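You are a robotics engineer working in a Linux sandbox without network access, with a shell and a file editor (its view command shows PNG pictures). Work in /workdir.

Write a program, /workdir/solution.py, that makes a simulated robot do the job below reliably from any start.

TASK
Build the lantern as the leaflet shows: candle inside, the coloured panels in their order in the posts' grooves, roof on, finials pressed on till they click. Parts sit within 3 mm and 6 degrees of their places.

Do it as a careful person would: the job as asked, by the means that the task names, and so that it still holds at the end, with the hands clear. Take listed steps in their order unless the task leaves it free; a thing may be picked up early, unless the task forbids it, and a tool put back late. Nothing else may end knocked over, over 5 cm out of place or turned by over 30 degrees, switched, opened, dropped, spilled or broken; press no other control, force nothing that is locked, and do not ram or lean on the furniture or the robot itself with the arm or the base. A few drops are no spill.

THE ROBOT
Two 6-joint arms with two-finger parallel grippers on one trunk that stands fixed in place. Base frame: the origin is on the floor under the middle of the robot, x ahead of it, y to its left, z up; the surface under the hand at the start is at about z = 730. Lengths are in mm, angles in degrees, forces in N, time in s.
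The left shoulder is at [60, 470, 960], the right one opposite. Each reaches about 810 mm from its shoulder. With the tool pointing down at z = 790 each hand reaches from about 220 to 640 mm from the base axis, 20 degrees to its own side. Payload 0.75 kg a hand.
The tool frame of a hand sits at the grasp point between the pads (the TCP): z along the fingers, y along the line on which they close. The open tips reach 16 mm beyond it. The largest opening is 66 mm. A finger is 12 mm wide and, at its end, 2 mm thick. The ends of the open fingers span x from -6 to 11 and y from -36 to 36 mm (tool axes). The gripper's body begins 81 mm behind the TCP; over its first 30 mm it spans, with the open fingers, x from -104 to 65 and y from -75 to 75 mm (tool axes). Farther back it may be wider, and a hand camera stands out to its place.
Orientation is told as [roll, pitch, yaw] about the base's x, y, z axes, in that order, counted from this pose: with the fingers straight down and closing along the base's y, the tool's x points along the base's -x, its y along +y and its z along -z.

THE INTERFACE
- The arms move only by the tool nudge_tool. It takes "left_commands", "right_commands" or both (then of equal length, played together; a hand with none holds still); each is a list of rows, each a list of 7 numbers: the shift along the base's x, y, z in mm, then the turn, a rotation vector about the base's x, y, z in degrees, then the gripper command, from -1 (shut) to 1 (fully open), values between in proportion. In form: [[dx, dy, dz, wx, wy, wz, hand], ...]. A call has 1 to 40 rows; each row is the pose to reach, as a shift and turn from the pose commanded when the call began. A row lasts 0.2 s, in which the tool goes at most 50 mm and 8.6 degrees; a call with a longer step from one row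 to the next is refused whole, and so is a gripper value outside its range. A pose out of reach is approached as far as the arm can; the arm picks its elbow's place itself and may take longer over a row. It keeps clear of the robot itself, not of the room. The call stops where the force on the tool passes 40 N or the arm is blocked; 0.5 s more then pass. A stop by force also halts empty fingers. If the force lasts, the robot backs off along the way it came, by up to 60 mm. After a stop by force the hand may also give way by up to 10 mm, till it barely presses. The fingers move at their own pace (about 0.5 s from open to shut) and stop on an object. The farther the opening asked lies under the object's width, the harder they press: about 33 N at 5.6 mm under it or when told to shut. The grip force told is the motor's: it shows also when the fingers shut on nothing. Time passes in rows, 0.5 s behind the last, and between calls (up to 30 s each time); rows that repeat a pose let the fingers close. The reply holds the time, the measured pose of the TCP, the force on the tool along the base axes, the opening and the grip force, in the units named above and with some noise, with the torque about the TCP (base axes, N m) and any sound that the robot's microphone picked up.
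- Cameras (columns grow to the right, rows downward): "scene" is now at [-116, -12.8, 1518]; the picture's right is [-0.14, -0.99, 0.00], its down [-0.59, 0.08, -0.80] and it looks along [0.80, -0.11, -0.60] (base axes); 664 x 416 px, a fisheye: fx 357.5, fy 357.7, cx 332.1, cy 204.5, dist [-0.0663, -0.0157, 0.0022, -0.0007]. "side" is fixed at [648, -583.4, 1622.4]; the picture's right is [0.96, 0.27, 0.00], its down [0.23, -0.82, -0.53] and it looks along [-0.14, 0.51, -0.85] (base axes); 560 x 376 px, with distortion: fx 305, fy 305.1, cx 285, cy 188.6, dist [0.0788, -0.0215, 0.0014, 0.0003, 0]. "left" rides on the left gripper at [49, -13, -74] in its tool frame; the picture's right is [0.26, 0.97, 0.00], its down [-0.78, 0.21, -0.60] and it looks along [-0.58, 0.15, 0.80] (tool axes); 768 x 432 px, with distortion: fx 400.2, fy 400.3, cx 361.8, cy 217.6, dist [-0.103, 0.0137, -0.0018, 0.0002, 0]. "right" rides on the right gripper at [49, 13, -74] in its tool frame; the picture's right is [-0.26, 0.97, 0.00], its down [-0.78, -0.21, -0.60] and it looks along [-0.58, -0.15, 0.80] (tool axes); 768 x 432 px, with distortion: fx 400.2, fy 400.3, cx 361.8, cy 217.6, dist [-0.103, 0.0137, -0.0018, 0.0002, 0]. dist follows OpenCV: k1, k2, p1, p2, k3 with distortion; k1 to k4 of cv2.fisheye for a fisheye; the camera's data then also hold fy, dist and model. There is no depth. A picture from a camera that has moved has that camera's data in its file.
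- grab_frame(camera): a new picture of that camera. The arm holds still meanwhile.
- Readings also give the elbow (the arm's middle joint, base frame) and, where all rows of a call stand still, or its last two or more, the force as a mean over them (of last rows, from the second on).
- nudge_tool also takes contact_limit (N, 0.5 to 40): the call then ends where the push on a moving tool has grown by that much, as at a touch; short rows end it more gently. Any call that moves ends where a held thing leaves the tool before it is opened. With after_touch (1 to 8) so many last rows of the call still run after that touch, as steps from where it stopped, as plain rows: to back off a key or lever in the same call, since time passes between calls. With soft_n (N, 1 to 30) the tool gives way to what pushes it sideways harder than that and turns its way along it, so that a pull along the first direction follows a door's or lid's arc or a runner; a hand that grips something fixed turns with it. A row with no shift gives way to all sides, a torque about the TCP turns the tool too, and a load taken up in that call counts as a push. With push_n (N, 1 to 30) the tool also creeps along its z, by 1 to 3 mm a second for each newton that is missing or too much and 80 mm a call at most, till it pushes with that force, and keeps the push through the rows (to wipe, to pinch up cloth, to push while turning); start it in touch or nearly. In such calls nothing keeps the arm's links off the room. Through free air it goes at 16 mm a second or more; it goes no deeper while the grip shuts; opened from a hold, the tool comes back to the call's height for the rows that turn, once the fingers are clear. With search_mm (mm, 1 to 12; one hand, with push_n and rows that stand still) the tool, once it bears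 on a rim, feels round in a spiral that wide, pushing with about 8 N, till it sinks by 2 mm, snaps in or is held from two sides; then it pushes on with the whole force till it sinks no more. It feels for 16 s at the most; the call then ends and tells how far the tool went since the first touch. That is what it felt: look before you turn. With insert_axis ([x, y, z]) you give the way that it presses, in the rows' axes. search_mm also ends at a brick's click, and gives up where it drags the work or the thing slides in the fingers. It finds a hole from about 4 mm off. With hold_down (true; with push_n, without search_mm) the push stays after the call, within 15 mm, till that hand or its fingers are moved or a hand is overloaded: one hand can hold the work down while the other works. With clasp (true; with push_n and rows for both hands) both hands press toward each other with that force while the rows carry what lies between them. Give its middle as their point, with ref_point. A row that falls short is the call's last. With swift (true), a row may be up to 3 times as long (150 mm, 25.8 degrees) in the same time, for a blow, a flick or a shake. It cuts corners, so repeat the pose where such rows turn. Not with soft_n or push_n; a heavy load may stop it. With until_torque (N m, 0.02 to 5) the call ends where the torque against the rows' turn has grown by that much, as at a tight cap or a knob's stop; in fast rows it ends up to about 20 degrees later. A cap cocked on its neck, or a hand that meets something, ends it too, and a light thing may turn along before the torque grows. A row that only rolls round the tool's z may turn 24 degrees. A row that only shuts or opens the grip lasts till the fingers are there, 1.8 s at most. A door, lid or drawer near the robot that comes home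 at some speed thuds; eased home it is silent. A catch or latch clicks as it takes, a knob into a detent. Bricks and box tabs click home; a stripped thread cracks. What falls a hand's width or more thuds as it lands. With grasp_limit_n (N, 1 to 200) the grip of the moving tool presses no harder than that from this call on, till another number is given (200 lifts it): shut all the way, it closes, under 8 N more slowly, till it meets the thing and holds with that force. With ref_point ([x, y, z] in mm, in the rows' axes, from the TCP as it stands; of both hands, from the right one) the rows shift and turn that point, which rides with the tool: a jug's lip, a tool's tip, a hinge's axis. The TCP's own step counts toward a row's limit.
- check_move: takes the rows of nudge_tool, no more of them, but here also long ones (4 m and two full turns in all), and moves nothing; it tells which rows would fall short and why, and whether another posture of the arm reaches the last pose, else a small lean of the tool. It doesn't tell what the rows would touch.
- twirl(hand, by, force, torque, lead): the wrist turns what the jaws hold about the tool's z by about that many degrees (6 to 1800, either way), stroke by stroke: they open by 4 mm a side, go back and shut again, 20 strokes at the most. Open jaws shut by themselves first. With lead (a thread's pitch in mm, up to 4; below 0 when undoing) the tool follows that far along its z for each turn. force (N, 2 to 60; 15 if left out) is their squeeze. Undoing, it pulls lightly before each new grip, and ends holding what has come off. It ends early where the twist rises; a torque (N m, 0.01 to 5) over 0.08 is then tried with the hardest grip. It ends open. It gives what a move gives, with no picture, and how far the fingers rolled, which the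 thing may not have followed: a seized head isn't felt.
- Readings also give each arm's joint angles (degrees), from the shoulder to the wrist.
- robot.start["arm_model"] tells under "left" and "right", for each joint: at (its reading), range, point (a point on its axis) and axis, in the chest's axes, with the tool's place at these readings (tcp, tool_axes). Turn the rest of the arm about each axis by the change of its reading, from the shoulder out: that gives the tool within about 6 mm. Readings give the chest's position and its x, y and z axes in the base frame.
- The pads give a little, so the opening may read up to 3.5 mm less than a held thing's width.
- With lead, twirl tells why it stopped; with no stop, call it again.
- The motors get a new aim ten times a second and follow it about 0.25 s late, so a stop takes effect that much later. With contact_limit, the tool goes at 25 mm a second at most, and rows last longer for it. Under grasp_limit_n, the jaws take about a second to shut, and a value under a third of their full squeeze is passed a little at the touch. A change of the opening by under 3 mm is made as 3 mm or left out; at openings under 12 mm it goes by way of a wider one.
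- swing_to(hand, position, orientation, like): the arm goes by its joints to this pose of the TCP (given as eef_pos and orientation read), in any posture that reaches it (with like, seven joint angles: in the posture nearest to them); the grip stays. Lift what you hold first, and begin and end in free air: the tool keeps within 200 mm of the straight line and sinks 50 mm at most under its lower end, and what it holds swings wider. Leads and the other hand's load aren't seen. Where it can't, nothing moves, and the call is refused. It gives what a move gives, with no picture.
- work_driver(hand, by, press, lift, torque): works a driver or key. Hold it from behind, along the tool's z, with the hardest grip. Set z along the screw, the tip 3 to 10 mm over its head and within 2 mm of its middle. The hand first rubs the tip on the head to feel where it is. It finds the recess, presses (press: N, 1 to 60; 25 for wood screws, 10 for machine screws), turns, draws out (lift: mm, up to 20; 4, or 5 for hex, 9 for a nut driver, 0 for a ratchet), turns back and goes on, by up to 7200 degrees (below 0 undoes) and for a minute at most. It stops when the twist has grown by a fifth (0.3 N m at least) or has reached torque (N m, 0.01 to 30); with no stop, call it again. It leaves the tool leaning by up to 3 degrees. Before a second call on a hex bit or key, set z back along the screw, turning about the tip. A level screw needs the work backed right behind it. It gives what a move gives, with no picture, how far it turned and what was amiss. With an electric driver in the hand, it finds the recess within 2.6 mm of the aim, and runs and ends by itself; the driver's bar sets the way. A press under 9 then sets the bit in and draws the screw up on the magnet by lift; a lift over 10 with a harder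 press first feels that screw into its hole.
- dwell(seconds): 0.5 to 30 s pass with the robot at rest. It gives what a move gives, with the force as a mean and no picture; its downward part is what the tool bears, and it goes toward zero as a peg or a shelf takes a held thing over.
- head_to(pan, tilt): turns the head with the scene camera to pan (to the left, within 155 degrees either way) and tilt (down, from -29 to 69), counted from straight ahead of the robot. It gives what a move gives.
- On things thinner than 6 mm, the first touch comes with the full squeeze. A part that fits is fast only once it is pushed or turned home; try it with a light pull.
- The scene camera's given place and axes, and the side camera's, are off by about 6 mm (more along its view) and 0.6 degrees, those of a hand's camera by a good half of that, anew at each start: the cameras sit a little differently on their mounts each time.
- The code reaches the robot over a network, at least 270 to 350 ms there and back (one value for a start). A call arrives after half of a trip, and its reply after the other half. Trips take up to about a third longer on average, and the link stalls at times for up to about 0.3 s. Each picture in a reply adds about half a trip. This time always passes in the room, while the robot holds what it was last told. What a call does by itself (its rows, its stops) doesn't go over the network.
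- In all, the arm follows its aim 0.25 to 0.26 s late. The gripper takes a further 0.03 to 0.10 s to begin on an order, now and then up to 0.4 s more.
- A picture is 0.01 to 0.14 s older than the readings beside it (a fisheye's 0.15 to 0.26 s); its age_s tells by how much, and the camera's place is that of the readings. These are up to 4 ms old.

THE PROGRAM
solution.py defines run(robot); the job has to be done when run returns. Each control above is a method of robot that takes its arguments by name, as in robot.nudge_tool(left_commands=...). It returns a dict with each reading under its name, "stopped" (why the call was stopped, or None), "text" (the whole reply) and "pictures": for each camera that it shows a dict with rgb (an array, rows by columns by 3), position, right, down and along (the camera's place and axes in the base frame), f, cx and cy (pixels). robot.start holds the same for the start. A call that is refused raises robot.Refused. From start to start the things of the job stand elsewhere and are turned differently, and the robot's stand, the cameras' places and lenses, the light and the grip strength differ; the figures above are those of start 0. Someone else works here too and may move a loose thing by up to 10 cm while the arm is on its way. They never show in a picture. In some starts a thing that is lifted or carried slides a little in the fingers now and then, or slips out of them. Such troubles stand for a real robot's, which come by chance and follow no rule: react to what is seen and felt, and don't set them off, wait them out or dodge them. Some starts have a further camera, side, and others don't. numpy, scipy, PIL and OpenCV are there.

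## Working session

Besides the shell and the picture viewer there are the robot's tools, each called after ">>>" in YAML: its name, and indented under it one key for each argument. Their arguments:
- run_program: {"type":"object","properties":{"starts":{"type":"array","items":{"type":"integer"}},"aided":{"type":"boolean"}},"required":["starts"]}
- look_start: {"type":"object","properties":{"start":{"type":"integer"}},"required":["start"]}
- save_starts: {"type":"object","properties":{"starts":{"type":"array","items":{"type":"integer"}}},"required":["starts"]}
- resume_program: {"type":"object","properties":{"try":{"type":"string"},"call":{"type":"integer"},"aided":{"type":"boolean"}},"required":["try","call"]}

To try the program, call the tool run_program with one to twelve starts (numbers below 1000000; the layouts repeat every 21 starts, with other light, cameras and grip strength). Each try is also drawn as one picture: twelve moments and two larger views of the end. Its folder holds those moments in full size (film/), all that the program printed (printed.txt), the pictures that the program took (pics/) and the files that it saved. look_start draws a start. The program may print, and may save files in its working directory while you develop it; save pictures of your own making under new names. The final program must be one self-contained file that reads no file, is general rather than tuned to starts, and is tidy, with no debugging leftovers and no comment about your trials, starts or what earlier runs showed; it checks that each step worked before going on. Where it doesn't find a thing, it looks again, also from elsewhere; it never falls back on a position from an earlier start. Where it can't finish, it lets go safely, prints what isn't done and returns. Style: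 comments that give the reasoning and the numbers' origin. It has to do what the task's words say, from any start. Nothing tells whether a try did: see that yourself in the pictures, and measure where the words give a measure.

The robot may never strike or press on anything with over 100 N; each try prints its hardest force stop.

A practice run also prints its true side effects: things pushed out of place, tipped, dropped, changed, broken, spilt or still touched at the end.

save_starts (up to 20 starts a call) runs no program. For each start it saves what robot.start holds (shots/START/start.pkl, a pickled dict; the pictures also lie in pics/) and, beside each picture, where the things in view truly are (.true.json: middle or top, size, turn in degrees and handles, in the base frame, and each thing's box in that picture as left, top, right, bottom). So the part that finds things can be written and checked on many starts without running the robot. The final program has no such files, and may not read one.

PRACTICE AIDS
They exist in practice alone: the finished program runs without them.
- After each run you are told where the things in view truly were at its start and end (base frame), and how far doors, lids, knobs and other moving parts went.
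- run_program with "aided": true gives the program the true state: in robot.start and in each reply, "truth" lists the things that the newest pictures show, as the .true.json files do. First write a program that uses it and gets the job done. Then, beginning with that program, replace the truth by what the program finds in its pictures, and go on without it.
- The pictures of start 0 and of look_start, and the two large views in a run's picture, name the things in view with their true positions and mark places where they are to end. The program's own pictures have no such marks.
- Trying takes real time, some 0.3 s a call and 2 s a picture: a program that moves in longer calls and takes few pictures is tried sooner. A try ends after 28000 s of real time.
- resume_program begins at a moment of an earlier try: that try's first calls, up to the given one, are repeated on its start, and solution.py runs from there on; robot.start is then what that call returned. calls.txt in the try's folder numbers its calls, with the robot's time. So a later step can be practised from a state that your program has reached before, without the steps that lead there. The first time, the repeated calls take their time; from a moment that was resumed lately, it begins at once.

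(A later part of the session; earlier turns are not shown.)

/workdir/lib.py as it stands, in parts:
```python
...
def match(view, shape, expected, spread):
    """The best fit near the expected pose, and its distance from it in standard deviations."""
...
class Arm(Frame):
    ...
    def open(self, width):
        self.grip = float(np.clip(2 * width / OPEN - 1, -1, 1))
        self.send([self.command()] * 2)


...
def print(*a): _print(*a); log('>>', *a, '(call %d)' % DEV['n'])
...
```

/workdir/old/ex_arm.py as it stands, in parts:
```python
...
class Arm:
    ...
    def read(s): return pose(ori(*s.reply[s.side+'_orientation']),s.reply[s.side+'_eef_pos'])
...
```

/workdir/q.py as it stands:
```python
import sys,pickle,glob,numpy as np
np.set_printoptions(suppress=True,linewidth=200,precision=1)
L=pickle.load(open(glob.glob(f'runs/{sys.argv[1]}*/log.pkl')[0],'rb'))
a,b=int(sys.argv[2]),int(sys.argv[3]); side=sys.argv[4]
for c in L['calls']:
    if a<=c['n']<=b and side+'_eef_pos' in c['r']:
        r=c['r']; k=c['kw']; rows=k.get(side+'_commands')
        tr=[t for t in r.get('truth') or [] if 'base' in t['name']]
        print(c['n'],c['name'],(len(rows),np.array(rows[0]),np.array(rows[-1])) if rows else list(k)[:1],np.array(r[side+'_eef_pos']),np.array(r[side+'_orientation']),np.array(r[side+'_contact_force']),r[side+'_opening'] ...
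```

```bash
cd /workdir && sed -n 476,660p runs/031_start118/dev.txt | cut -c1-150
```

```text
== call 428 t 778: take green panel
  plan green panel [ 603. -278.  734.] -> [366.  -1. 752.] right lean 15 pads [  0.   0. 105.] yaws 90 92 0.0s
   pic 89 green panel: True found 0.93 surprise 2.0 n 182 move [ 2.7  3.9  2.3  0.2 -0.3  0.7] 
   pic 89 red panel: True found 0.75 surprise 3.0 n 330 move [ 1.7  1.3  0.5  0.1 -0.9  0.8] 
   pic 90 green panel: True found 0.67 surprise 1.1 n 219 move [ 0.1  1.3  0.8 -0.  -0.2  0.2] 
  grip 2.9 32.9 call 445
   steer off [ 231.2 -273.8   -2.4    0.2   -1.9    0.2] h -2.3 a 358.5 F [ 2.   0.1 -4. ] call 446
   steer off [ 232.6 -274.2    8.     0.2   -2.1    0.2] h 8.2 a 359.6 F [-0.4 -0.3 -4.2] call 447
   steer off [ 231.9 -274.1   21.5    0.2   -2.1    0.3] h 21.7 a 359.2 F [-1.2  0.6 -4.3] call 448
== call 448 t 809: set_in green panel
   watch off [  2.6   2.2 158.8   1.1  -0.5  -0.2] h 159.7 a 3.5 F [7.7 9.  2.6] call 450
   pic 91 whole: True found 0.75 surprise 0.8 n 548 move [ 0.9 -0.9 -0.1 -0.2 -0.2 -0.1] 
   pic 91 base: True found 0.84 surprise 0.6 n 43 move [-0.1  0.4  0.1  0.   0.  -0.1] 
   pic 91 post: True found 0.90 surprise 1.0 n 242 move [-0.  -0.  -0.2  0.1  0.6  0.1] 
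   pic 91 post: True found 0.83 surprise 1.2 n 478 move [-0.3  0.1  0.3  0.7 -0.8  0.1] 
   pic 91 green panel: True found 0.86 surprise 1.6 n 259 move [-0.3 -0.1 -2.3 -0.2  0.2 -0.9] 
   look off [  2.6   3.  156.5   0.9  -0.7  -2.8] h 157.2 a 5.6 F [7.7 9.  2.6] call 451
   pic 92 whole: True found 0.80 surprise 0.6 n 538 move [-0.5 -0.2 -0.1 -0.1 -0.   0.2] 
   pic 92 base: True found 0.85 surprise 1.1 n 43 move [-0.2  0.1 -0.1  0.   0.  -0.1] 
   pic 92 post: True found 0.93 surprise 1.1 n 242 move [-0.2  0.1 -0.2  0.   0.1 -0. ] 
   pic 92 post: True found 0.84 surprise 0.6 n 478 move [ 0.1  0.  -0.  -0.   0.  -0. ] 
   pic 92 green panel: True found 0.81 surprise 1.0 n 300 move [ 0.7  0.7  0.1  0.2 -0.2  0.3] 
   look off [ -1.6   1.8 140.5   0.3   0.3   0.8] h 140.8 a 2.9 F [6.  9.3 2.8] call 455
   watch off [ -1.7   2.  142.3   0.5   0.3   0.8] h 142.7 a 3.0 F [ 3.9  5.6 -0.5] call 456
   pic 93 whole: True found 0.70 surprise 2.2 n 567 move [-1.2  0.4  0.5 -0.3 -0.6  1. ] 
   pic 93 base: True found 0.72 surprise 0.4 n 103 move [-0.1  0.1  0.   0.   0.1  0. ] 
   pic 93 post: True found 0.68 surprise 1.9 n 166 move [ 0.2 -0.3  0.1  0.3  0.4 -0.1] 
   pic 93 post: True found 0.84 surprise 3.1 n 386 move [ 0.2 -0.   0.4 -0.8  0.3 -0.2] 
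   pic 93 green panel: True found 0.86 surprise 2.2 n 312 move [-0.8 -0.5 -0.1  0.   0.4  0.5] 
   look off [ -0.3   0.6 141.8   0.1   0.2   1.6] h 141.8 a 1.7 F [ 3.9  5.6 -0.5] call 457
   steer off [  1.   -1.  135.7  -0.5  -0.1   0. ] h 136.1 a 1.4 F [ 8.6 11.8  2.9] call 458
   steer off [  0.5  -0.7 135.6  -0.4  -0.1  -0.3] h 136.0 a 1.0 F [6.7 9.4 1.8] call 459
   steer off [  0.7   0.4 135.7  -0.2  -0.2  -0.3] h 135.9 a 1.0 F [4.4 4.6 0.8] call 460
   steer off [ -1.    0.7 137.4  -0.1  -0.2  -0.3] h 137.5 a 1.5 F [6.  8.3 1.4] call 461
   steer off [ -2.3  -0.4 135.3  -0.4   0.   -0.4] h 135.6 a 2.7 F [ 8.6 12.1  3.2] call 462
   steer off [ -0.4  -1.1 134.   -0.2  -0.1  -0.3] h 134.2 a 1.3 F [ 0.   0.6 -1.7] call 463
   steer off [  0.5  -0.4 135.2  -0.1  -0.3  -0.4] h 135.3 a 0.8 F [-3.7 -5.2 -4.3] call 464
   steer off [  0.9   0.8 136.6   0.2  -0.4  -0.4] h 136.7 a 1.5 F [-3.3 -5.6 -3.7] call 465
   steer off [  0.7   0.3 137.4   0.1  -0.4  -0.3] h 137.4 a 1.0 F [-4.2 -4.3 -4.5] call 466
   steer off [  0.7   0.7 137.8   0.2  -0.4  -0.3] h 137.9 a 1.1 F [3.4 4.9 1.8] call 467
   steer off [  0.7   0.8 137.9   0.2  -0.4  -0.3] h 138.0 a 1.2 F [ 0.8  0.3 -3.2] call 468
   steer off [  0.6   1.  137.9   0.2  -0.4  -0.3] h 138.0 a 1.3 F [6.1 8.7 2.7] call 469
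   steer off [  0.5   0.8 137.6   0.2  -0.4  -0.3] h 137.7 a 1.1 F [6.4 8.7 2.3] call 470
   steer off [  0.3   0.3 136.2   0.1  -0.4  -0.4] h 136.2 a 0.7 F [ 6.9 10.2  3.6] call 471
   pic 94 whole: True found 0.75 surprise 1.1 n 552 move [ 0.6  0.9  0.4 -0.1  0.1 -0. ] 
   pic 94 base: True found 0.72 surprise 0.8 n 103 move [ 0.1  0.2 -0.1  0.   0.   0. ] 
   pic 94 post: True found 0.70 surprise 1.1 n 166 move [-0.1  0.2 -0.1  0.  -0.  -0.1] 
   pic 94 post: True found 0.84 surprise 1.0 n 386 move [-0.1 -0.1 -0.1 -0.  -0.  -0.1] 
   pic 94 green panel: True found 0.85 surprise 0.9 n 313 move [ 0.1 -0.2 -0.1 -0.  -0.2  0.1] 
   look off [  0.4   0.4 136.1   0.2  -0.4  -0.3] h 136.2 a 0.7 F [ 6.9 10.2  3.6] call 472
   peck off [  0.4   0.4 136.1   0.2  -0.4  -0.3] h 136.2 a 0.7 F [ 6.9 10.2  3.6] call 472
   steer off [ -0.5  -0.9 140.4   0.1  -0.2  -0.1] h 140.5 a 1.1 F [-3.6 -3.9 -4.7] call 473
   steer off [  0.2  -0.1 143.2   0.3  -0.4  -0.1] h 143.4 a 0.3 F [-3.6 -4.3 -4.2] call 474
   pic 95 whole: True found 0.74 surprise 1.3 n 552 move [ 0.4  0.8  0.7 -0.   0.1 -0.1] 
   pic 95 base: True found 0.72 surprise 0.6 n 103 move [-0.2 -0.3  0.1 -0.   0.   0. ] 
   pic 95 post: True found 0.68 surprise 0.8 n 166 move [-0.1  0.3 -0.   0.1  0.  -0.4] 
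   pic 95 post: True found 0.85 surprise 0.6 n 386 move [-0.1 -0.  -0.1 -0.2 -0.3 -0.3] 
   pic 95 green panel: True found 0.89 surprise 1.3 n 301 move [-0.1  0.5  0.   0.   0.4  0.1] 
   look off [ -0.3   0.1 143.2  -0.   -0.5   0.1] h 143.3 a 0.4 F [-3.6 -4.3 -4.2] call 475
   pic 96 whole: True found 0.72 surprise 1.5 n 551 move [ 0.1  1.1  0.7 -0.1  0.1 -0.1] 
   pic 96 base: True found 0.68 surprise 0.8 n 102 move [-0.2  0.1  0.   0.   0.  -0. ] 
   pic 96 post: True found 0.69 surprise 1.3 n 166 move [ 0.2  0.   0.   0.1 -0.  -0.1] 
   pic 96 post: True found 0.83 surprise 0.7 n 386 move [-0.1  0.  -0.1 -0.1 -0.1 -0.1] 
   pic 96 green panel: True found 0.92 surprise 1.8 n 305 move [-0.5 -0.5 -0.1 -0.  -0.  -0. ] 
   look off [  1.3  -0.3 140.5   0.3  -0.2  -0.2] h 140.7 a 1.4 F [1.7 2.8 3.1] call 478
   watch off [  1.4  -1.3 136.8   0.1   0.   -0.2] h 136.8 a 2.0 F [0.2 1.1 2.1] call 479
   pic 97 whole: True found 0.75 surprise 0.9 n 500 move [ 0.4 -1.   0.  -0.2 -0.3  0.2] 
   pic 97 base: True found 0.86 surprise 0.7 n 29 move [-0.3  0.1 -0.1  0.   0.  -0.1] 
   pic 97 post: True found 0.93 surprise 1.2 n 233 move [ 0.1 -0.2  0.3 -0.1 -0.   0.2] 
   pic 97 post: True found 0.83 surprise 2.0 n 478 move [0.  0.1 0.2 0.3 0.4 0.1] 
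   pic 97 green panel: True found 0.82 surprise 1.4 n 321 move [ 0.9 -0.4  0.1 -0.2 -0.4 -0.2] 
   look off [  1.7  -0.8 136.8   0.5  -0.1  -0.5] h 137.2 a 2.2 F [0.2 1.1 2.1] call 480
   steer off [ -0.5   0.9 136.2   0.1   0.1   0.2] h 136.3 a 1.1 F [ -6.9 -10.4  -5.2] call 481
   steer off [ -0.4   0.6 136.5   0.    0.    0.4] h 136.5 a 0.9 F [-1.5 -0.4  0.2] call 482
   steer off [  0.1   0.2 136.4   0.    0.    0.5] h 136.4 a 0.5 F [-2.8 -3.5 -1.4] call 483
   steer off [  0.9  -0.3 135.8   0.    0.    0.5] h 135.8 a 1.3 F [2.9 4.9 3.3] call 484
   steer off [  0.6  -0.4 133.7  -0.1   0.1   0.5] h 133.8 a 1.0 F [3.7 4.3 2.7] call 485
   steer off [ -0.2  -0.6 129.1  -0.2   0.2   0.4] h 129.3 a 0.8 F [5.4 5.6 3. ] call 486
   pic 98 whole: True found 0.79 surprise 1.3 n 498 move [ 0.6 -0.6 -0.5 -0.1 -0.2  0.3] 
   pic 98 base: True found 0.91 surprise 0.2 n 29 move [-0.   0.1 -0.   0.   0.  -0. ] 
   pic 98 post: True found 0.94 surprise 0.7 n 232 move [ 0.  -0.1  0.  -0.   0.   0.2] 
   pic 98 post: True found 0.82 surprise 0.6 n 478 move [ 0.   0.  -0.   0.  -0.   0.1] 
   pic 98 green panel: True found 0.80 surprise 0.5 n 322 move [-0.2  0.  -0.  -0.   0.1 -0.1] 
   look off [ -0.2  -0.8 129.2  -0.2   0.2   0.3] h 129.3 a 0.9 F [5.4 5.6 3. ] call 487
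   peck off [ -0.2  -0.8 129.2  -0.2   0.2   0.3] h 129.3 a 0.9 F [5.4 5.6 3. ] call 487
   steer off [ -0.2  -0.2 123.4  -0.2   0.2   0.2] h 123.5 a 0.4 F [3.9 4.4 2.8] call 488
   steer off [  0.1   0.8 120.9  -0.1   0.1   0.1] h 121.1 a 0.8 F [3.7 4.8 2.7] call 489
   steer off [ -0.3  -0.  118.   -0.2   0.2   0.1] h 118.2 a 0.4 F [3.6 6.3 2.4] call 490
   steer off [ -0.2  -0.5 116.4  -0.3   0.2   0.3] h 116.6 a 0.7 F [1.8 2.6 1.5] call 491
   steer off [ -0.2  -0.5 114.6  -0.3   0.2   0.3] h 114.8 a 0.7 F [4.4 5.9 2.6] call 492
   steer off [ -0.3  -0.9 114.1  -0.4   0.2   0.3] h 114.4 a 1.0 F [-1.3 -2.4 -1.1] call 493
   steer off [ -0.3  -0.5 114.3  -0.3   0.2   0.3] h 114.5 a 0.7 F [-5.7 -7.8 -3.7] call 494
   steer off [  0.6   0.7 116.4  -0.1   0.    0.2] h 116.5 a 1.1 F [-7.1 -9.7 -4. ] call 495
   steer off [  0.1   0.3 116.6  -0.2   0.1   0.3] h 116.7 a 0.4 F [-5.1 -6.5 -4. ] call 496
   steer off [  0.2   0.6 116.6  -0.2   0.1   0.3] h 116.7 a 0.7 F [1.3 3.1 1.9] call 497
   steer off [  0.5   0.2 113.1  -0.2   0.1   0.2] h 113.3 a 0.7 F [3.7 4.8 2.9] call 498
   steer off [ -0.3   0.7 110.7  -0.2   0.1   0.2] h 110.9 a 0.8 F [3.3 5.  2.4] call 499
   steer off [  0.1  -0.2 107.5  -0.3   0.1   0.2] h 107.7 a 0.3 F [2.9 5.7 2.1] call 500
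   pic 99 whole: True found 0.79 surprise 1.1 n 499 move [ 0.5 -0.7 -0.4 -0.2 -0.3  0.3] 
   pic 99 base: True found 0.86 surprise 0.5 n 29 move [-0.1  0.3 -0.   0.   0.  -0.1] 
   pic 99 post: True found 0.92 surprise 0.6 n 227 move [-0.1 -0.1  0.1 -0.   0.   0.2] 
   pic 99 post: True found 0.81 surprise 0.6 n 459 move [-0.   0.1 -0.1  0.2 -0.3  0.2] 
   pic 99 green panel: True found 0.83 surprise 0.5 n 332 move [ 0.4  0.1  0.1 -0.  -0.1 -0.1] 
   look off [ -0.3   0.4 107.6  -0.2   0.1  -0.1] h 107.8 a 0.6 F [2.9 5.7 2.1] call 501
   peck off [ -0.3   0.4 107.6  -0.2   0.1  -0.1] h 107.8 a 0.6 F [2.9 5.7 2.1] call 501
   steer off [-0.1 -1.3 97.7 -0.5  0.3 -0.2] h 98.0 a 1.3 F [4.4 5.3 2.5] call 502
   steer off [-0.1 -0.1 89.2 -0.3  0.1 -0.5] h 89.4 a 0.5 F [4.4 4.8 2. ] call 503
   steer off [ 0.2  2.2 83.1  0.3 -0.1  0.1] h 83.3 a 2.2 F [6.7 8.7 1.1] call 504
   watch off [-0.1  0.7 81.8  0.3  0.  -0.1] h 82.0 a 0.7 F [4.7 6.3 0.1] call 505
   pic 100 whole: True found 0.67 surprise 0.9 n 404 move [-0.9 -0.5  0.6 -0.1 -0.  -0.3] 
   pic 100 base: True found 0.84 surprise 1.6 n 145 move [-0.4 -0.1 -0.1 -0.1 -0.1 -0.4] 
   pic 100 post: True found 0.76 surprise 1.6 n 241 move [ 0.3 -0.2  0.4 -0.2  0.  -0. ] 
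   pic 100 post: True found 0.86 surprise 0.7 n 89 move [-0.  -0.  -0.2 -0.  -0.   0.1] 
   pic 100 green panel: True found 0.74 surprise 0.7 n 103 move [-0.1  0.3 -0.   0.3  0.   0.1] 
   look off [-0.1  0.4 81.7  0.3  0.3 -0.1] h 81.9 a 0.5 F [4.7 6.3 0.1] call 506
   steer off [-0.4 -0.4 72.9  0.3  0.2 -0.1] h 73.1 a 0.6 F [6.4 9.5 0. ] call 507
   steer off [ 1.2  1.3 65.7  0.5 -0.3  0.2] h 66.1 a 1.9 F [1.8 1.3 3. ] call 508
   steer off [-0.3 -0.8 56.5  0.3 -0.2 -0.1] h 56.7 a 0.9 F [0.6 1.7 1.9] call 509
   pic 101 whole: True found 0.65 surprise 0.5 n 394 move [-0.4 -0.3  0.1 -0.1  0.1  0. ] 
   pic 101 base: True found 0.86 surprise 0.9 n 138 move [-0.2  0.2 -0.1 -0.   0.  -0.2] 
   pic 101 post: True found 0.77 surprise 1.1 n 241 move [-0.1 -0.   0.2  0.1  0.4  0.4] 
   pic 101 post: True found 0.96 surprise 1.0 n 87 move [ 0.  -0.1 -0.   0.1  0.2  1. ] 
   pic 101 green panel: True found 0.79 surprise 1.3 n 100 move [ 2.4  0.9  1.6  0.4 -1.3  0.2] 
   look off [-1.1  1.4 58.1  1.6  0.2  0.3] h 59.3 a 1.9 F [0.6 1.7 1.9] call 510
   steer off [-1.3 -0.8 47.8  0.   0.3  0. ] h 47.9 a 1.6 F [-6.1 -9.5 -1.2] call 511
   steer off [ 0.5  0.9 41.3  0.3 -0.1 -0.1] h 41.5 a 1.1 F [1.1 2.  2.7] call 512
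   steer off [ 0.4  2.1 34.6  0.7 -0.1 -0.3] h 35.1 a 2.2 F [2.  2.5 5.9] call 513
   steer off [ 0.9  1.4 32.1  0.5 -0.2 -0.2] h 32.5 a 1.8 F [-4.2 -8.4  6.5] call 514
   pic 102 whole: True found 0.60 surprise 0.7 n 402 move [-0.2 -0.   0.2  0.   0.3 -0.2] 
   pic 102 base: True found 0.83 surprise 0.8 n 178 move [ 0.1 -0.3 -0.1 -0.   0.   0.1] 
   pic 102 post: True found 0.85 surprise 1.6 n 217 move [-0.3  0.  -0.1 -0.7 -0.4  0.7] 
   pic 102 post: True found 0.89 surprise 1.6 n 88 move [ 0.  -0.2 -0.2 -0.1  0.7  1.3] 
   pic 102 green panel: True found 0.66 surprise 2.3 n 96 move [-1.9 -3.6 -1.2 -1.8  1.2 -0.2] 
   look off [ 4.2 -0.2 31.1 -0.6 -2.  -0.2] h 31.6 a 4.4 F [-4.2 -8.4  6.5] call 515
   steer off [ 1.5  4.3 28.2  0.4 -1.   0.5] h 28.6 a 4.7 F [ 1.   3.8 10.9] call 516
   pic 103 whole: True found 0.62 surprise 2.4 n 403 move [-0.  -1.   0.3 -1.1 -0.  -0. ] 
   pic 103 base: True found 0.80 surprise 1.1 n 178 move [ 0.1  0.5 -0.1 -0.1 -0.   0. ] 
   pic 103 post: False found 0.84 surprise 5.3 n 243 move [ 0.2  0.  -0.1  3.8  0.4  0.1] 
   pic 103 post: True found 0.83 surprise 2.3 n 254 move [0.2 0.  0.4 4.6 0.5 0.4] 
   pic 103 post: True found 0.79 surprise 1.1 n 82 move [ 0.   0.1 -0.2 -0.1  0.7  0.5] 
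   pic 103 green panel: True found 0.70 surprise 1.5 n 98 move [-1.1 -2.  -0.1 -0.9  0.4  0.2] 
   look off [ 3.5  3.2 27.9  0.1 -1.9  0.6] h 28.0 a 5.1 F [ 1.   3.8 10.9] call 517
   steer off [-1.5  4.9 23.7  0.6 -0.4  1.1] h 24.2 a 5.4 F [-0.8  3.  12.5] call 518
   steer off [-1.6  5.1 21.3  0.7 -0.1  1.2] h 21.9 a 5.6 F [-5.6  0.4 14.9] call 519
   pic 104 whole: True found 0.60 surprise 2.1 n 406 move [-1.   0.5  0.  -0.4 -0.7  1.1] 
   pic 104 base: True found 0.79 surprise 1.4 n 196 move [-0.5  0.7 -0.  -0.1  0.   0.2] 
   pic 104 post: True found 0.89 surprise 1.7 n 250 move [ 0.2 -0.1  0.2  0.3  0.9  0.2] 
   pic 104 post: True found 0.95 surprise 1.9 n 69 move [-0.   0.5  0.3 -0.4 -0.9  0.1] 
   pic 104 green panel: True found 0.74 surprise 1.7 n 84 move [-0.3  2.  -0.1  0.8  0.2  0.6] 
   look off [-2.1  3.1 21.   0.6  0.7  1.2] h 21.5 a 4.3 F [-5.6  0.4 14.9] call 520
   pic 105 whole: False found 0.48 surprise 1.2 n 449 move [-0.1  0.3  0.6  0.1 -0.   0.6] 
   pic 105 whole: False found 0.49 surprise 1.2 n 445 move [ 0.3  0.4  0.7  0.1 -0.2  1.1] 
   pic 105 post: False found 0.46 surprise 3.8 n 221 move [-1.3  3.8  0.3  0.2 -0.1 -1.2] 
   pic 105 post: True found 0.91 surprise 2.2 n 241 move [ 0.7  1.   0.1 -3.4 -1.3 -2.1] 
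   pic 105 post: True found 0.82 surprise 2.2 n 125 move [ 0.2 -0.9  0.2  0.3 -0.2  0.7] 
   pic 105 green panel: True found 0.76 surprise 3.1 n 129 move [-0.3 -1.5 14.1 -2.2  1.9  1.4] 
  RESULT green panel [ 4.1 13.3  3.5]
   pic 106 whole: True found 0.53 surprise 2.3 n 670 move [-1.8 -0.6  1.5  0.2 -0.4  0.2] 
   pic 106 base: True found 0.91 surprise 2.4 n 61 move [-1.3  0.6 -0.1 -0.   0.2 -0.6] 
   pic 106 post: False found 0.42 surprise 1.3 n 160 move [-0.6  0.2 -0.2 -0.1 -0.  -0.1] 
   pic 106 post: False found 0.43 surprise 0.9 n 160 move [-0.8  0.1 -0.3 -0.1  0.  -0.5] 
   pic 106 post: True found 0.87 surprise 2.7 n 339 move [-0.4 -0.4  0.2  0.2 -0.1  0.5] 
   pic 106 green panel: True found 0.65 surprise 4.4 n 255 move [-2.9 -3.2 -6.4 -3.6 -2.4 -2.6] 
  RESULT green panel [2.3 7.1 5.3]
>> Trouble: the green panel does not sit right (call 528)
== call 528 t 942: take green panel
  plan green panel [367.   0. 760.] -> [364.   0. 753.] left lean 15 pads [ 0.  0. 97.] yaws -89 -88 0.0s
   pic 107 green panel: True found 0.54 surprise 1.5 n 250 move [ 1.   0.8 -0.3 -0.1  0.3 -0.1] 
   pic 108 green panel: True found 0.52 surprise 3.6 n 203 move [-3.1 -3.   1.2  0.6  0.2 -0.8] 
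  grip 3.0 33.2 call 548
   steer off [ 3.1 -1.  14.3  1.8 -3.9  0. ] h 15.5 a 3.3 F [-1.3  0.7 -4.6] call 549
   steer off [ 4.1 -2.1 24.1  1.3 -4.2  0.2] h 25.0 a 4.7 F [ 4.4 -8.9 -2.4] call 550
   steer off [ 4.4 -2.3 36.8  1.6 -4.   0.2] h 38.0 a 5.1 F [-1.7  0.6 -4.4] call 551
   steer off [ 5.2 -3.1 48.7  1.  -4.5  0. ] h 49.4 a 6.1 F [ 5.1 -8.4 -3.1] call 552
   steer off [ 2.9  0.5 59.   1.6 -4.3 -0. ] h 60.1 a 3.0 F [ 0.4 -0.4 -5.7] call 553
   steer off [ 4.3 -2.4 74.1  1.5 -4.3  0. ] h 75.1 a 5.0 F [-0.3  1.9 -4.7] call 554
   steer off [ 5.3 -3.3 86.4  1.5 -4.3  0.3] h 87.4 a 6.4 F [-0.2 -0.5 -4.9] call 555
   steer off [ 5.2 -2.6 97.7  1.5 -4.3  0.4] h 98.8 a 6.1 F [-1.2 -1.3 -5.2] call 556
   steer off [  7.4  -1.  111.8   1.4  -4.6   0.4] h 112.8 a 7.8 F [ 0.2 -0.3 -3.9] call 557
   steer off [  7.2  -0.7 123.7   1.3  -4.6   0.2] h 124.6 a 7.4 F [ 0.2 -0.4 -3.4] call 558
   steer off [  4.1  -2.1 135.9   1.2  -4.6   0.3] h 136.7 a 4.8 F [ 0.6 -2.2 -3.4] call 559
   steer off [  4.1  -0.4 144.4   1.3  -4.6   0.2] h 145.3 a 4.3 F [ 0.9 -1.1 -3.3] call 560
== call 560 t 993: set_in green panel
   watch off [  2.6  -0.7 162.3  -0.3  -0.3   0.2] h 162.6 a 2.9 F [-5.7  6.9 -2.2] call 562
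   pic 109 whole: True found 0.55 surprise 1.8 n 458 move [-0.1 -0.5  1.7  0.1 -0.1  0.5] 
```

```bash
cd /workdir && cat show.py | head -40; python3 show.py 031_start118 99 100 101 102 103 104
```

```text
"show.py run i j k ... [-b x0,y0,x1,y1] [-k scale] [-n cols] [-r raw]"
import sys,glob,pickle,numpy as np,cv2
from tl import sheet
def load(run): return pickle.load(open(glob.glob(f'/workdir/runs/{run}*/log.pkl')[0],'rb'))
def rgb(p): return cv2.imdecode(p['png'],1)
def draw(p,i='',k=1,box=None,raw=False,gamma=.7,exp=True):
    im=rgb(p); h,w=im.shape[:2]; hand=p['cam'][0]!='scene'
    f=(lambda uv:[w-1,h-1]-uv) if hand else (lambda uv:uv)
    if hand: im=im[::-1,::-1]
    if box=='auto':
        U=np.vstack([f(d['uv']) for d in p['fits'] if d['name']!='fingers']); box=(*np.maximum(U.min(0)-20,0).astype(int),*np.minimum(U.max(0)+20,[w,h]).astype(int))
    box=box or (0,0,w,h)
    im=cv2.resize((255*(im[box[1]:box[3],box[0]:box[2]]/255.)**gamma).astype(np.uint8),None,fx=k,fy=k,interpolation=cv2.INTER_CUBIC if k>=1 else cv2.INTER_AREA)
    for d in [] if raw else p['fits']:
        for key,c in ([('uv0',(0,120,255))] if exp and not d['ok'] else [])+[('uv',(0,255,0) if d['ok'] else (255,0,0))]:
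            for u,v in (f(d[key])-box[:2]+.5)*k: cv2.circle(im,(int(u*16),int(v*16)),10,c,-1,cv2.LINE_AA,4)
    cv2.putText(im,f"{i} c{p['n']} {p['cam'][0]}",(4,14),0,.5,(0,255,255)); return im
if __name__=='__main__':
    import argparse; a=argparse.ArgumentParser(); a.add_argument('run'); a.add_argument('i',nargs='+',type=int); a.add_argument('-b'); a.add_argument('-k',type=float,default=1); a.add_argument('-n',type=int,default=2); a.add_argument('-r',action='store_true'); a.add_argument('-o',default='a'); a=a.parse_args()
    P=load(a.run)['pics']; box=a.b if a.b in(None,'auto') else tuple(map(int,a.b.split(',')))
    sheet([draw(P[i],i,a.k,box,a.r) for i in a.i],min(a.n,len(a.i)),f'/workdir/v/{a.o}.png')
```

View /workdir/v/a.png

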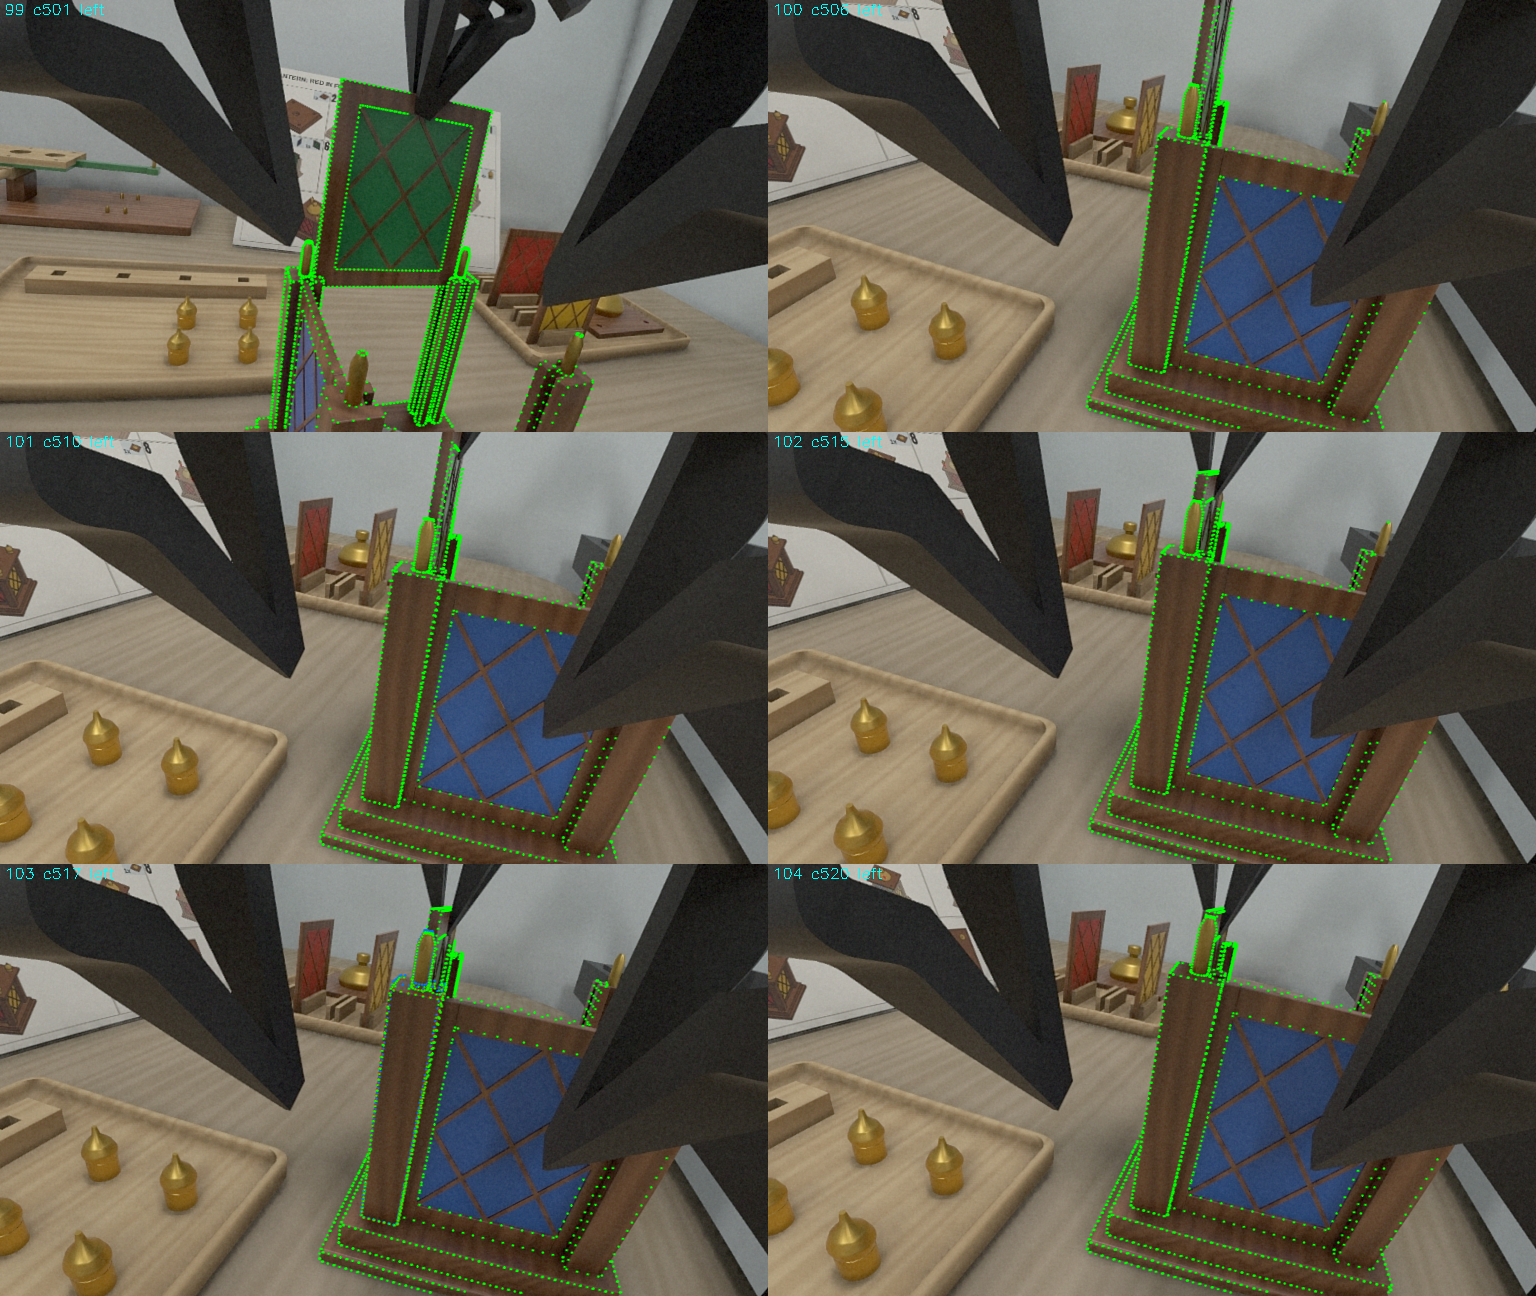

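```bash
cd /workdir && python3 show.py 031_start118 104 105 106 107 108 109 -r; python3 q.py 031_start118 508 528 right
```

```text
508 nudge_tool (6, array([-0.4,  0.3, -4.4, -0.3,  0.1,  0.1, -1. ]), array([ -2.5,   1.9, -26.3,  -1.8,   0.7,   0.4,  -1. ])) [370.5   1.2 935.9] [ -3.3 -15.2  94. ] [1.8 1.3 3. ] 2.9 [([321.0, -5.0, 741.0], -89.0)]
509 nudge_tool (2, array([-0.7, -0.5, -4.1,  0. ,  0. ,  0. , -1. ]), array([-1.4, -0.9, -8.2,  0. ,  0. ,  0. , -1. ])) [369.1  -0.4 926.7] [ -3.2 -15.   93.8] [0.6 1.7 1.9] 2.9 [([321.0, -5.0, 741.0], -89.0)]
511 nudge_tool (2, array([ 0.7,  1.2, -3.4, -0.7, -0.2, -0.2, -1. ]), array([ 1.4,  2.5, -6.8, -1.5, -0.3, -0.5, -1. ])) [369.1   0.6 916.6] [ -3.  -13.5  93.5] [-6.1 -9.5 -1.2] 2.9 [([321.0, -5.0, 741.0], -89.0)]
512 nudge_tool (3, array([ 0.9, -0.6, -3.7,  0. ,  0. ,  0. , -1. ]), array([  2.6,  -1.7, -11.2,   0. ,   0. ,   0. ,  -1. ])) [370.1   1.8 910.1] [ -3.4 -13.8  93.5] [1.1 2.  2.7] 2.9 [([321.0, -5.0, 741.0], -89.0)]
513 nudge_tool (2, array([-0.3, -0.5, -4.5,  0. ,  0. ,  0. , -1. ]), array([-0.5, -0.9, -9. ,  0. ,  0. ,  0. , -1. ])) [369.7   2.2 903.4] [ -3.5 -14.2  93.4] [2.  2.5 5.9] 2.9 [([321.0, -5.0, 741.0], -89.0)]
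514 nudge_tool (2, array([-1.1,  0.4, -4.5, -0.4,  0. ,  0.3, -1. ]), array([-2.2,  0.7, -9. , -0.8,  0.1,  0.6, -1. ])) [370.2   1.9 900.9] [ -3.5 -14.   93.5] [-4.2 -8.4  6.5] 2.9 [([321.0, -5.0, 741.0], -89.0)]
516 nudge_tool (2, array([ 1. , -1.2, -4.3,  0.3,  1. , -0. , -1. ]), array([ 2. , -2.4, -8.6,  0.6,  2.1, -0.1, -1. ])) [369.5   4.1 897.8] [ -2.5 -15.   94. ] [ 1.   3.8 10.9] 2.9 [([321.0, -5.0, 741.0], -89.0)]
518 nudge_tool (2, array([-0.1, -1.6, -4.4, -0.1,  1. , -0.3, -1. ]), array([-0.1, -3.3, -8.8, -0.3,  2. , -0.6, -1. ])) [367.5   4.7 893.3] [ -1.  -15.5  94.1] [-0.8  3.  12.5] 2.9 [([320.0, -4.0, 741.0], -88.0)]
519 nudge_tool (2, array([ 1.5, -1.6, -3.9, -0.3,  0.2, -0.7, -1. ]), array([ 3. , -3.1, -7.9, -0.5,  0.3, -1.4, -1. ])) [368.    4.6 890.8] [ -0.7 -15.6  94.1] [-5.6  0.4 14.9] 2.9 [([320.0, -3.0, 741.0], -88.0)]
521 nudge_tool (2, array([-4.5, 10.2, 21.4,  2.1, -1.7,  2.8, -1. ]), array([-4.5, 10.2, 21.4,  2.1, -1.7,  2.8, -1. ])) [367.6   4.2 890.5] [ -0.8 -15.5  94.6] [0.1 0.6 5.1] 2.9 [([320.0, -3.0, 741.0], -88.0)]
522 nudge_tool (2, array([ 0. ,  0. ,  0. ,  0. ,  0. ,  0. , -0.3]), array([ 0. ,  0. ,  0. ,  0. ,  0. ,  0. , -0.3])) [367.2   4.9 890.5] [ -0.6 -15.6  94.7] [1.2 2.9 6.6] 21.9 [([320.0, -3.0, 741.0], -88.0)]
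523 nudge_tool (9, array([ 0.7,  2.3, 19.5,  1.5, -1. ,  0.6, -0.3]), array([  4. , -10.4,  63.5,   1.5,  -1.2,   0. ,  -0.3])) [369.3  -7.4 924.3] [  0.1 -14.2  94.6] [ 1.6  1.1 -3.6] 21.9 [([320.0, -3.0, 741.0], -88.0)]
525 nudge_tool ['left_commands'] [370.1  -7.4 928.1] [ -0.2 -14.4  94.6] [ 0.9  1.5 -3.7] 21.9 [([320.0, -3.0, 741.0], -88.0)]
526 nudge_tool (14, array([-0. ,  0. ,  0. , -0. , -0. ,  0. , -0.3]), array([-74.8, -24.9, -17.7,  -1.7,   1.5, -46.6,  -0.3])) [297.6 -32.6 936.3] [ -1.6 -14.2  47.9] [0.5 1.5 3.2] 21.9 [([320.0, -3.0, 741.0], -88.0)]
527 nudge_tool (2, array([0., 0., 0., 0., 0., 0., 1.]), array([0., 0., 0., 0., 0., 0., 1.])) [297.2 -32.7 934.8] [ -1.5 -14.2  47.8] [-0.1  0.3  2.1] 65.7 [([320.0, -3.0, 741.0], -88.0)]
```

View /workdir/v/a.png

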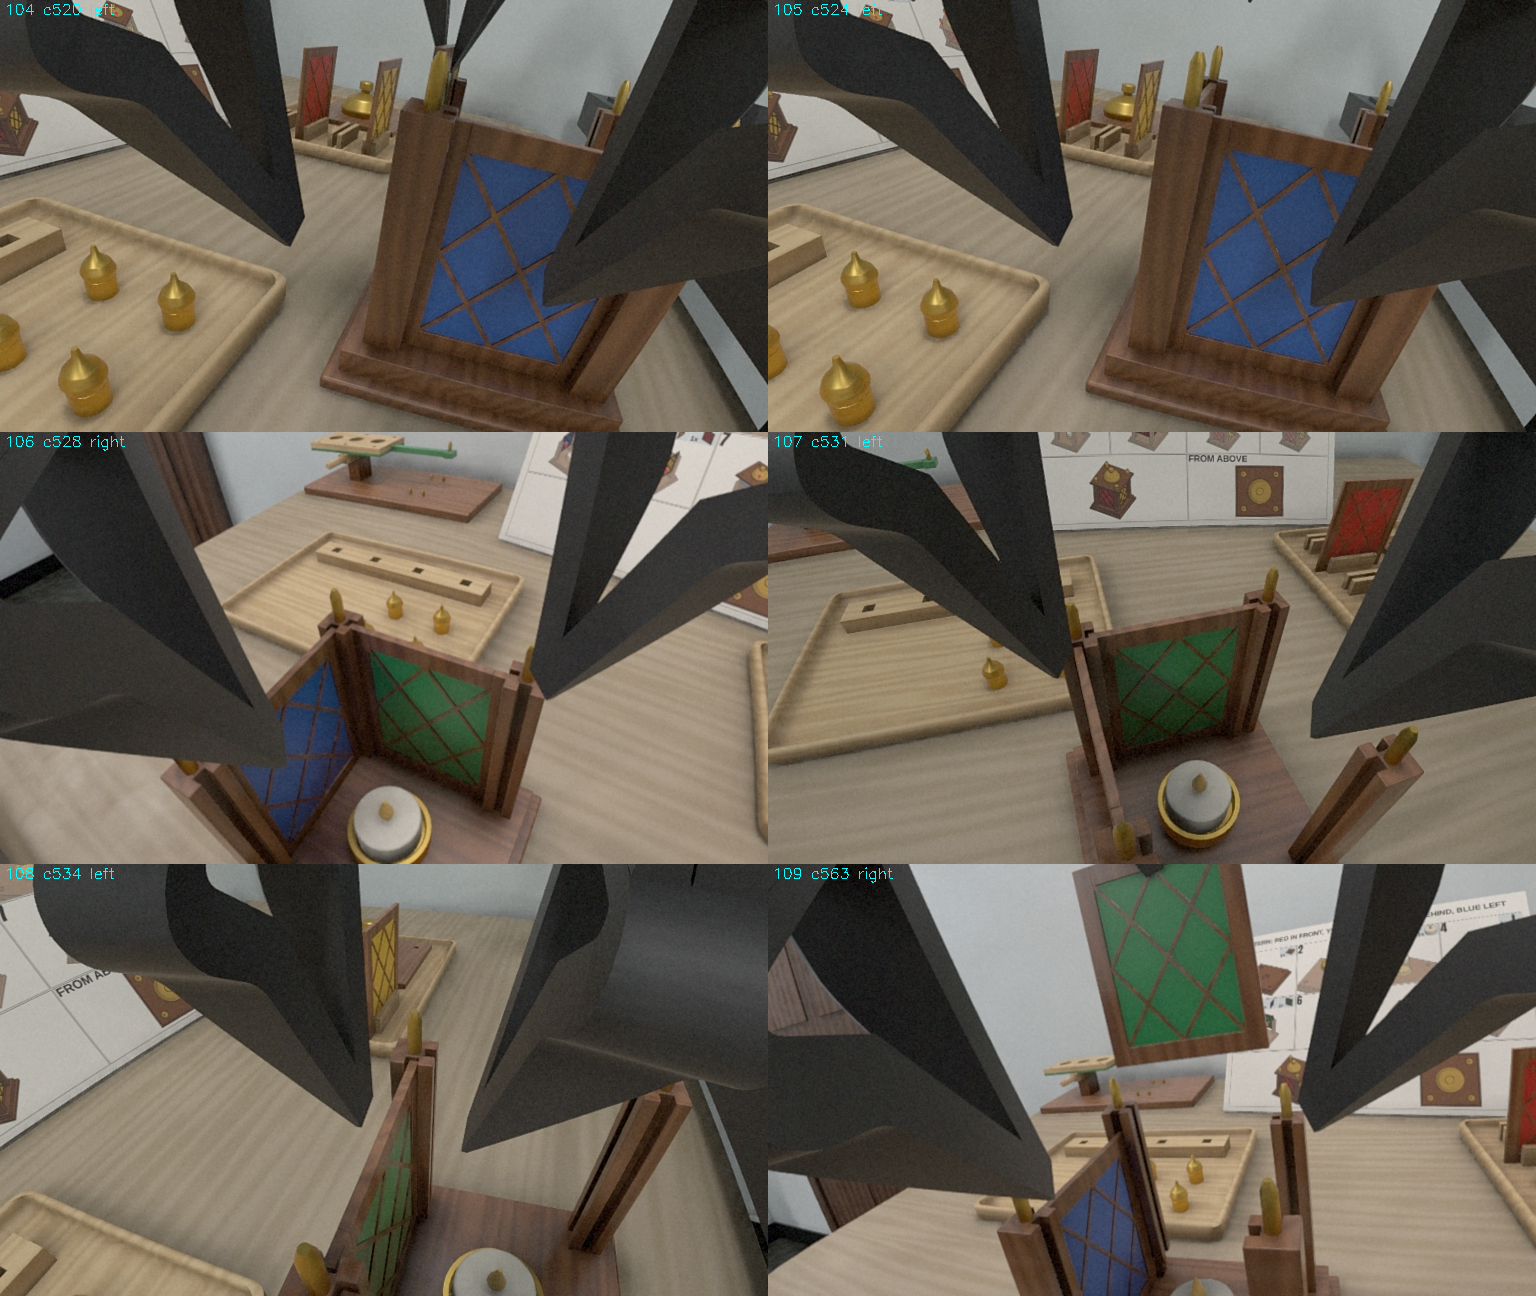

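```bash
cd /workdir && cat > st1.py <<'E'
import sys,glob,re
for pre in sys.argv[1:]:
  for f in sorted(glob.glob(f'runs/{pre}*/dev.txt')):
    blocks=re.split(r'(?m)^== ',open(f).read())
    out=[]
    for b in blocks:
        m=re.match(r'call (\d+) t \d+: set_in (\w+) panel',b)
        if not m: continue
        L=b.split('\n'); w=[i for i,l in enumerate(L) if l.startswith('   watch')]
        if not w: continue
        T=L[w[-1]:]
        n=[int(x) for l in T for x in re.findall(r'panel: \w+ found \S+ surprise \S+ n (\d+)',l)]
        st=[(float(a),float(c),float(F.split()[-1])) for l in T for a,c,F in re.findall(r'steer off .* h (\S+) a (\S+) F \[(.*)\]',l)]
        res=re.findall(r'RESULT \w+ panel \[(.*)\]',b)
        out.append(f"{m[2][0]} n{min(n) if n else 0:3d} h{st[-1][0] if st else -1:3.0f} a{max([s[1] for s in st]+[0]):3.1f} F{max([s[2] for s in st]+[-9]):3.0f} k{len(st):2d} w{len(w)} R{len(res)}")
    print(f.split('/')[1][:3],f.split('/')[1][9:],' | '.join(out))
E
python3 st1.py 030 031; grep -c "post: False" runs/03[01]*/dev.txt; ls runs/031_start118; cat runs/031_start118/printed.txt
```

```text
030 114 b n123 h -1 a1.9 F  9 k21 w2 R1 | g n201 h -1 a2.1 F  4 k27 w2 R1 | y n129 h -1 a2.0 F 10 k21 w2 R1 | r n 34 h -0 a1.7 F  3 k17 w2 R1
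030 115 b n181 h  2 a3.3 F 11 k26 w2 R1 | g n153 h -1 a3.2 F  5 k37 w2 R1 | y n124 h -1 a1.9 F  7 k25 w2 R1 | r n101 h -0 a2.2 F  8 k23 w2 R1
030 116 b n213 h -0 a2.8 F  4 k29 w2 R1 | g n158 h  0 a2.3 F  4 k25 w2 R1 | y n138 h -1 a2.2 F  6 k22 w2 R1 | r n 92 h -0 a2.6 F  6 k27 w2 R1
030 117 b n160 h -1 a2.1 F  4 k22 w2 R1 | g n173 h -0 a2.8 F 10 k21 w2 R1 | y n111 h -0 a3.7 F  4 k20 w2 R1 | r n 87 h -0 a2.6 F  7 k23 w2 R1
030 118 b n156 h -1 a2.6 F  8 k22 w2 R1 | g n157 h -1 a1.7 F  4 k21 w2 R1 | y n129 h -0 a2.6 F  3 k21 w2 R1 | r n 71 h  4 a6.1 F 17 k25 w2 R0 | r n  0 h -1 a0.0 F -9 k 0 w1 R0 | r n 71 h -2 a4.7 F 10 k40 w2 R0
030 119 b n162 h -1 a2.9 F  3 k25 w2 R1 | g n164 h -1 a2.3 F  3 k26 w2 R1 | y n100 h -1 a2.4 F  8 k28 w2 R1 | r n 89 h  1 a2.2 F 13 k22 w2 R1
030 120 b n178 h -0 a2.3 F  6 k20 w2 R1 | g n185 h -1 a3.6 F  4 k23 w2 R1 | y n160 h  3 a3.1 F 15 k23 w3 R2 | y n  0 h -1 a0.0 F -9 k 0 w1 R0 | y n 95 h  4 a3.8 F  9 k29 w3 R0 | y n 70 h  2 a3.8 F 10 k24 w2 R1 | r n113 h -0 a2.8 F  7 k24 w2 R1
030 122 b n197 h  0 a2.5 F 12 k25 w2 R1 | g n151 h -1 a2.2 F  7 k19 w2 R1 | y n131 h -1 a1.8 F 10 k26 w2 R1 | r n 47 h -1 a2.8 F  4 k29 w2 R1
030 123 b n166 h -1 a2.1 F  3 k26 w2 R1 | g n147 h -2 a1.7 F  3 k20 w2 R1 | y n102 h -1 a1.4 F 12 k35 w2 R1 | r n 51 h  1 a2.3 F  4 k29 w2 R1
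030 124 b n196 h -0 a2.5 F  4 k21 w2 R1 | g n155 h -2 a2.6 F  3 k19 w2 R1 | y n113 h -1 a3.0 F 13 k25 w2 R1 | r n 86 h  1 a2.7 F 12 k22 w2 R1
030 125 b n149 h -0 a2.2 F 10 k22 w2 R1 | g n144 h  0 a1.8 F  3 k19 w2 R1 | y n131 h -1 a1.7 F  3 k30 w2 R1 | r n 58 h -0 a1.5 F  6 k18 w2 R1
030 126 b n163 h -0 a2.8 F  3 k20 w2 R1 | g n230 h  0 a3.2 F  9 k26 w2 R1 | y n106 h  0 a1.9 F  3 k19 w2 R1 | r n 90 h  0 a2.6 F  4 k26 w2 R1
031 118 b n197 h  6 a3.1 F  3 k11 w3 R1 | g n 84 h 22 a5.6 F 15 k10 w4 R2 | g n230 h  5 a2.3 F  3 k10 w5 R1 | y n205 h  7 a4.4 F  3 k10 w5 R1 | r n215 h  8 a3.9 F  3 k10 w3 R1
031 120 b n222 h  4 a1.9 F  3 k11 w3 R1 | g n 82 h  9 a2.7 F  5 k10 w4 R1 | y n190 h  8 a2.1 F  3 k10 w3 R1 | r n144 h  8 a2.3 F  3 k10 w4 R1
031 123 b n170 h  7 a1.0 F  3 k10 w4 R1 | g n138 h  7 a1.5 F  4 k 9 w3 R1 | y n207 h  7 a1.2 F  3 k 9 w3 R1 | r n175 h  8 a2.5 F  4 k10 w3 R1
031 127 b n172 h  7 a3.1 F  4 k10 w5 R1 | g n 91 h  8 a1.6 F  3 k 9 w3 R1 | y n166 h  7 a1.8 F  3 k 9 w3 R1 | r n192 h  7 a2.1 F  3 k 9 w3 R1
runs/030_start114/dev.txt:13
runs/030_start115/dev.txt:3
runs/030_start116/dev.txt:15
runs/030_start117/dev.txt:5
runs/030_start118/dev.txt:33
runs/030_start119/dev.txt:0
runs/030_start120/dev.txt:53
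runs/030_start122/dev.txt:5
runs/030_start123/dev.txt:3
runs/030_start124/dev.txt:3
runs/030_start125/dev.txt:3
runs/030_start126/dev.txt:4
runs/031_start118/dev.txt:56
runs/031_start120/dev.txt:7
runs/031_start123/dev.txt:3
runs/031_start127/dev.txt:8
calls.txt
dev.txt
film
film.png
log.pkl
pics
printed.txt
solution.py
Trouble: the green panel does not sit right
Trouble: a finial did not click
Trouble: a finial did not click
Trouble: a finial did not click
Trouble: a finial did not click
Trouble: a finial did not click
Trouble: a finial did not click
Trouble: a finial did not click
Trouble: a finial did not click
Not done: a finial is not in place; a finial is not in place; a finial is not in place; not all finials have clicked
cpu 184 s, 188 pictures, last: press_home finial, press [38, 38, 37, 36, 40, 38, 37, 38]
```

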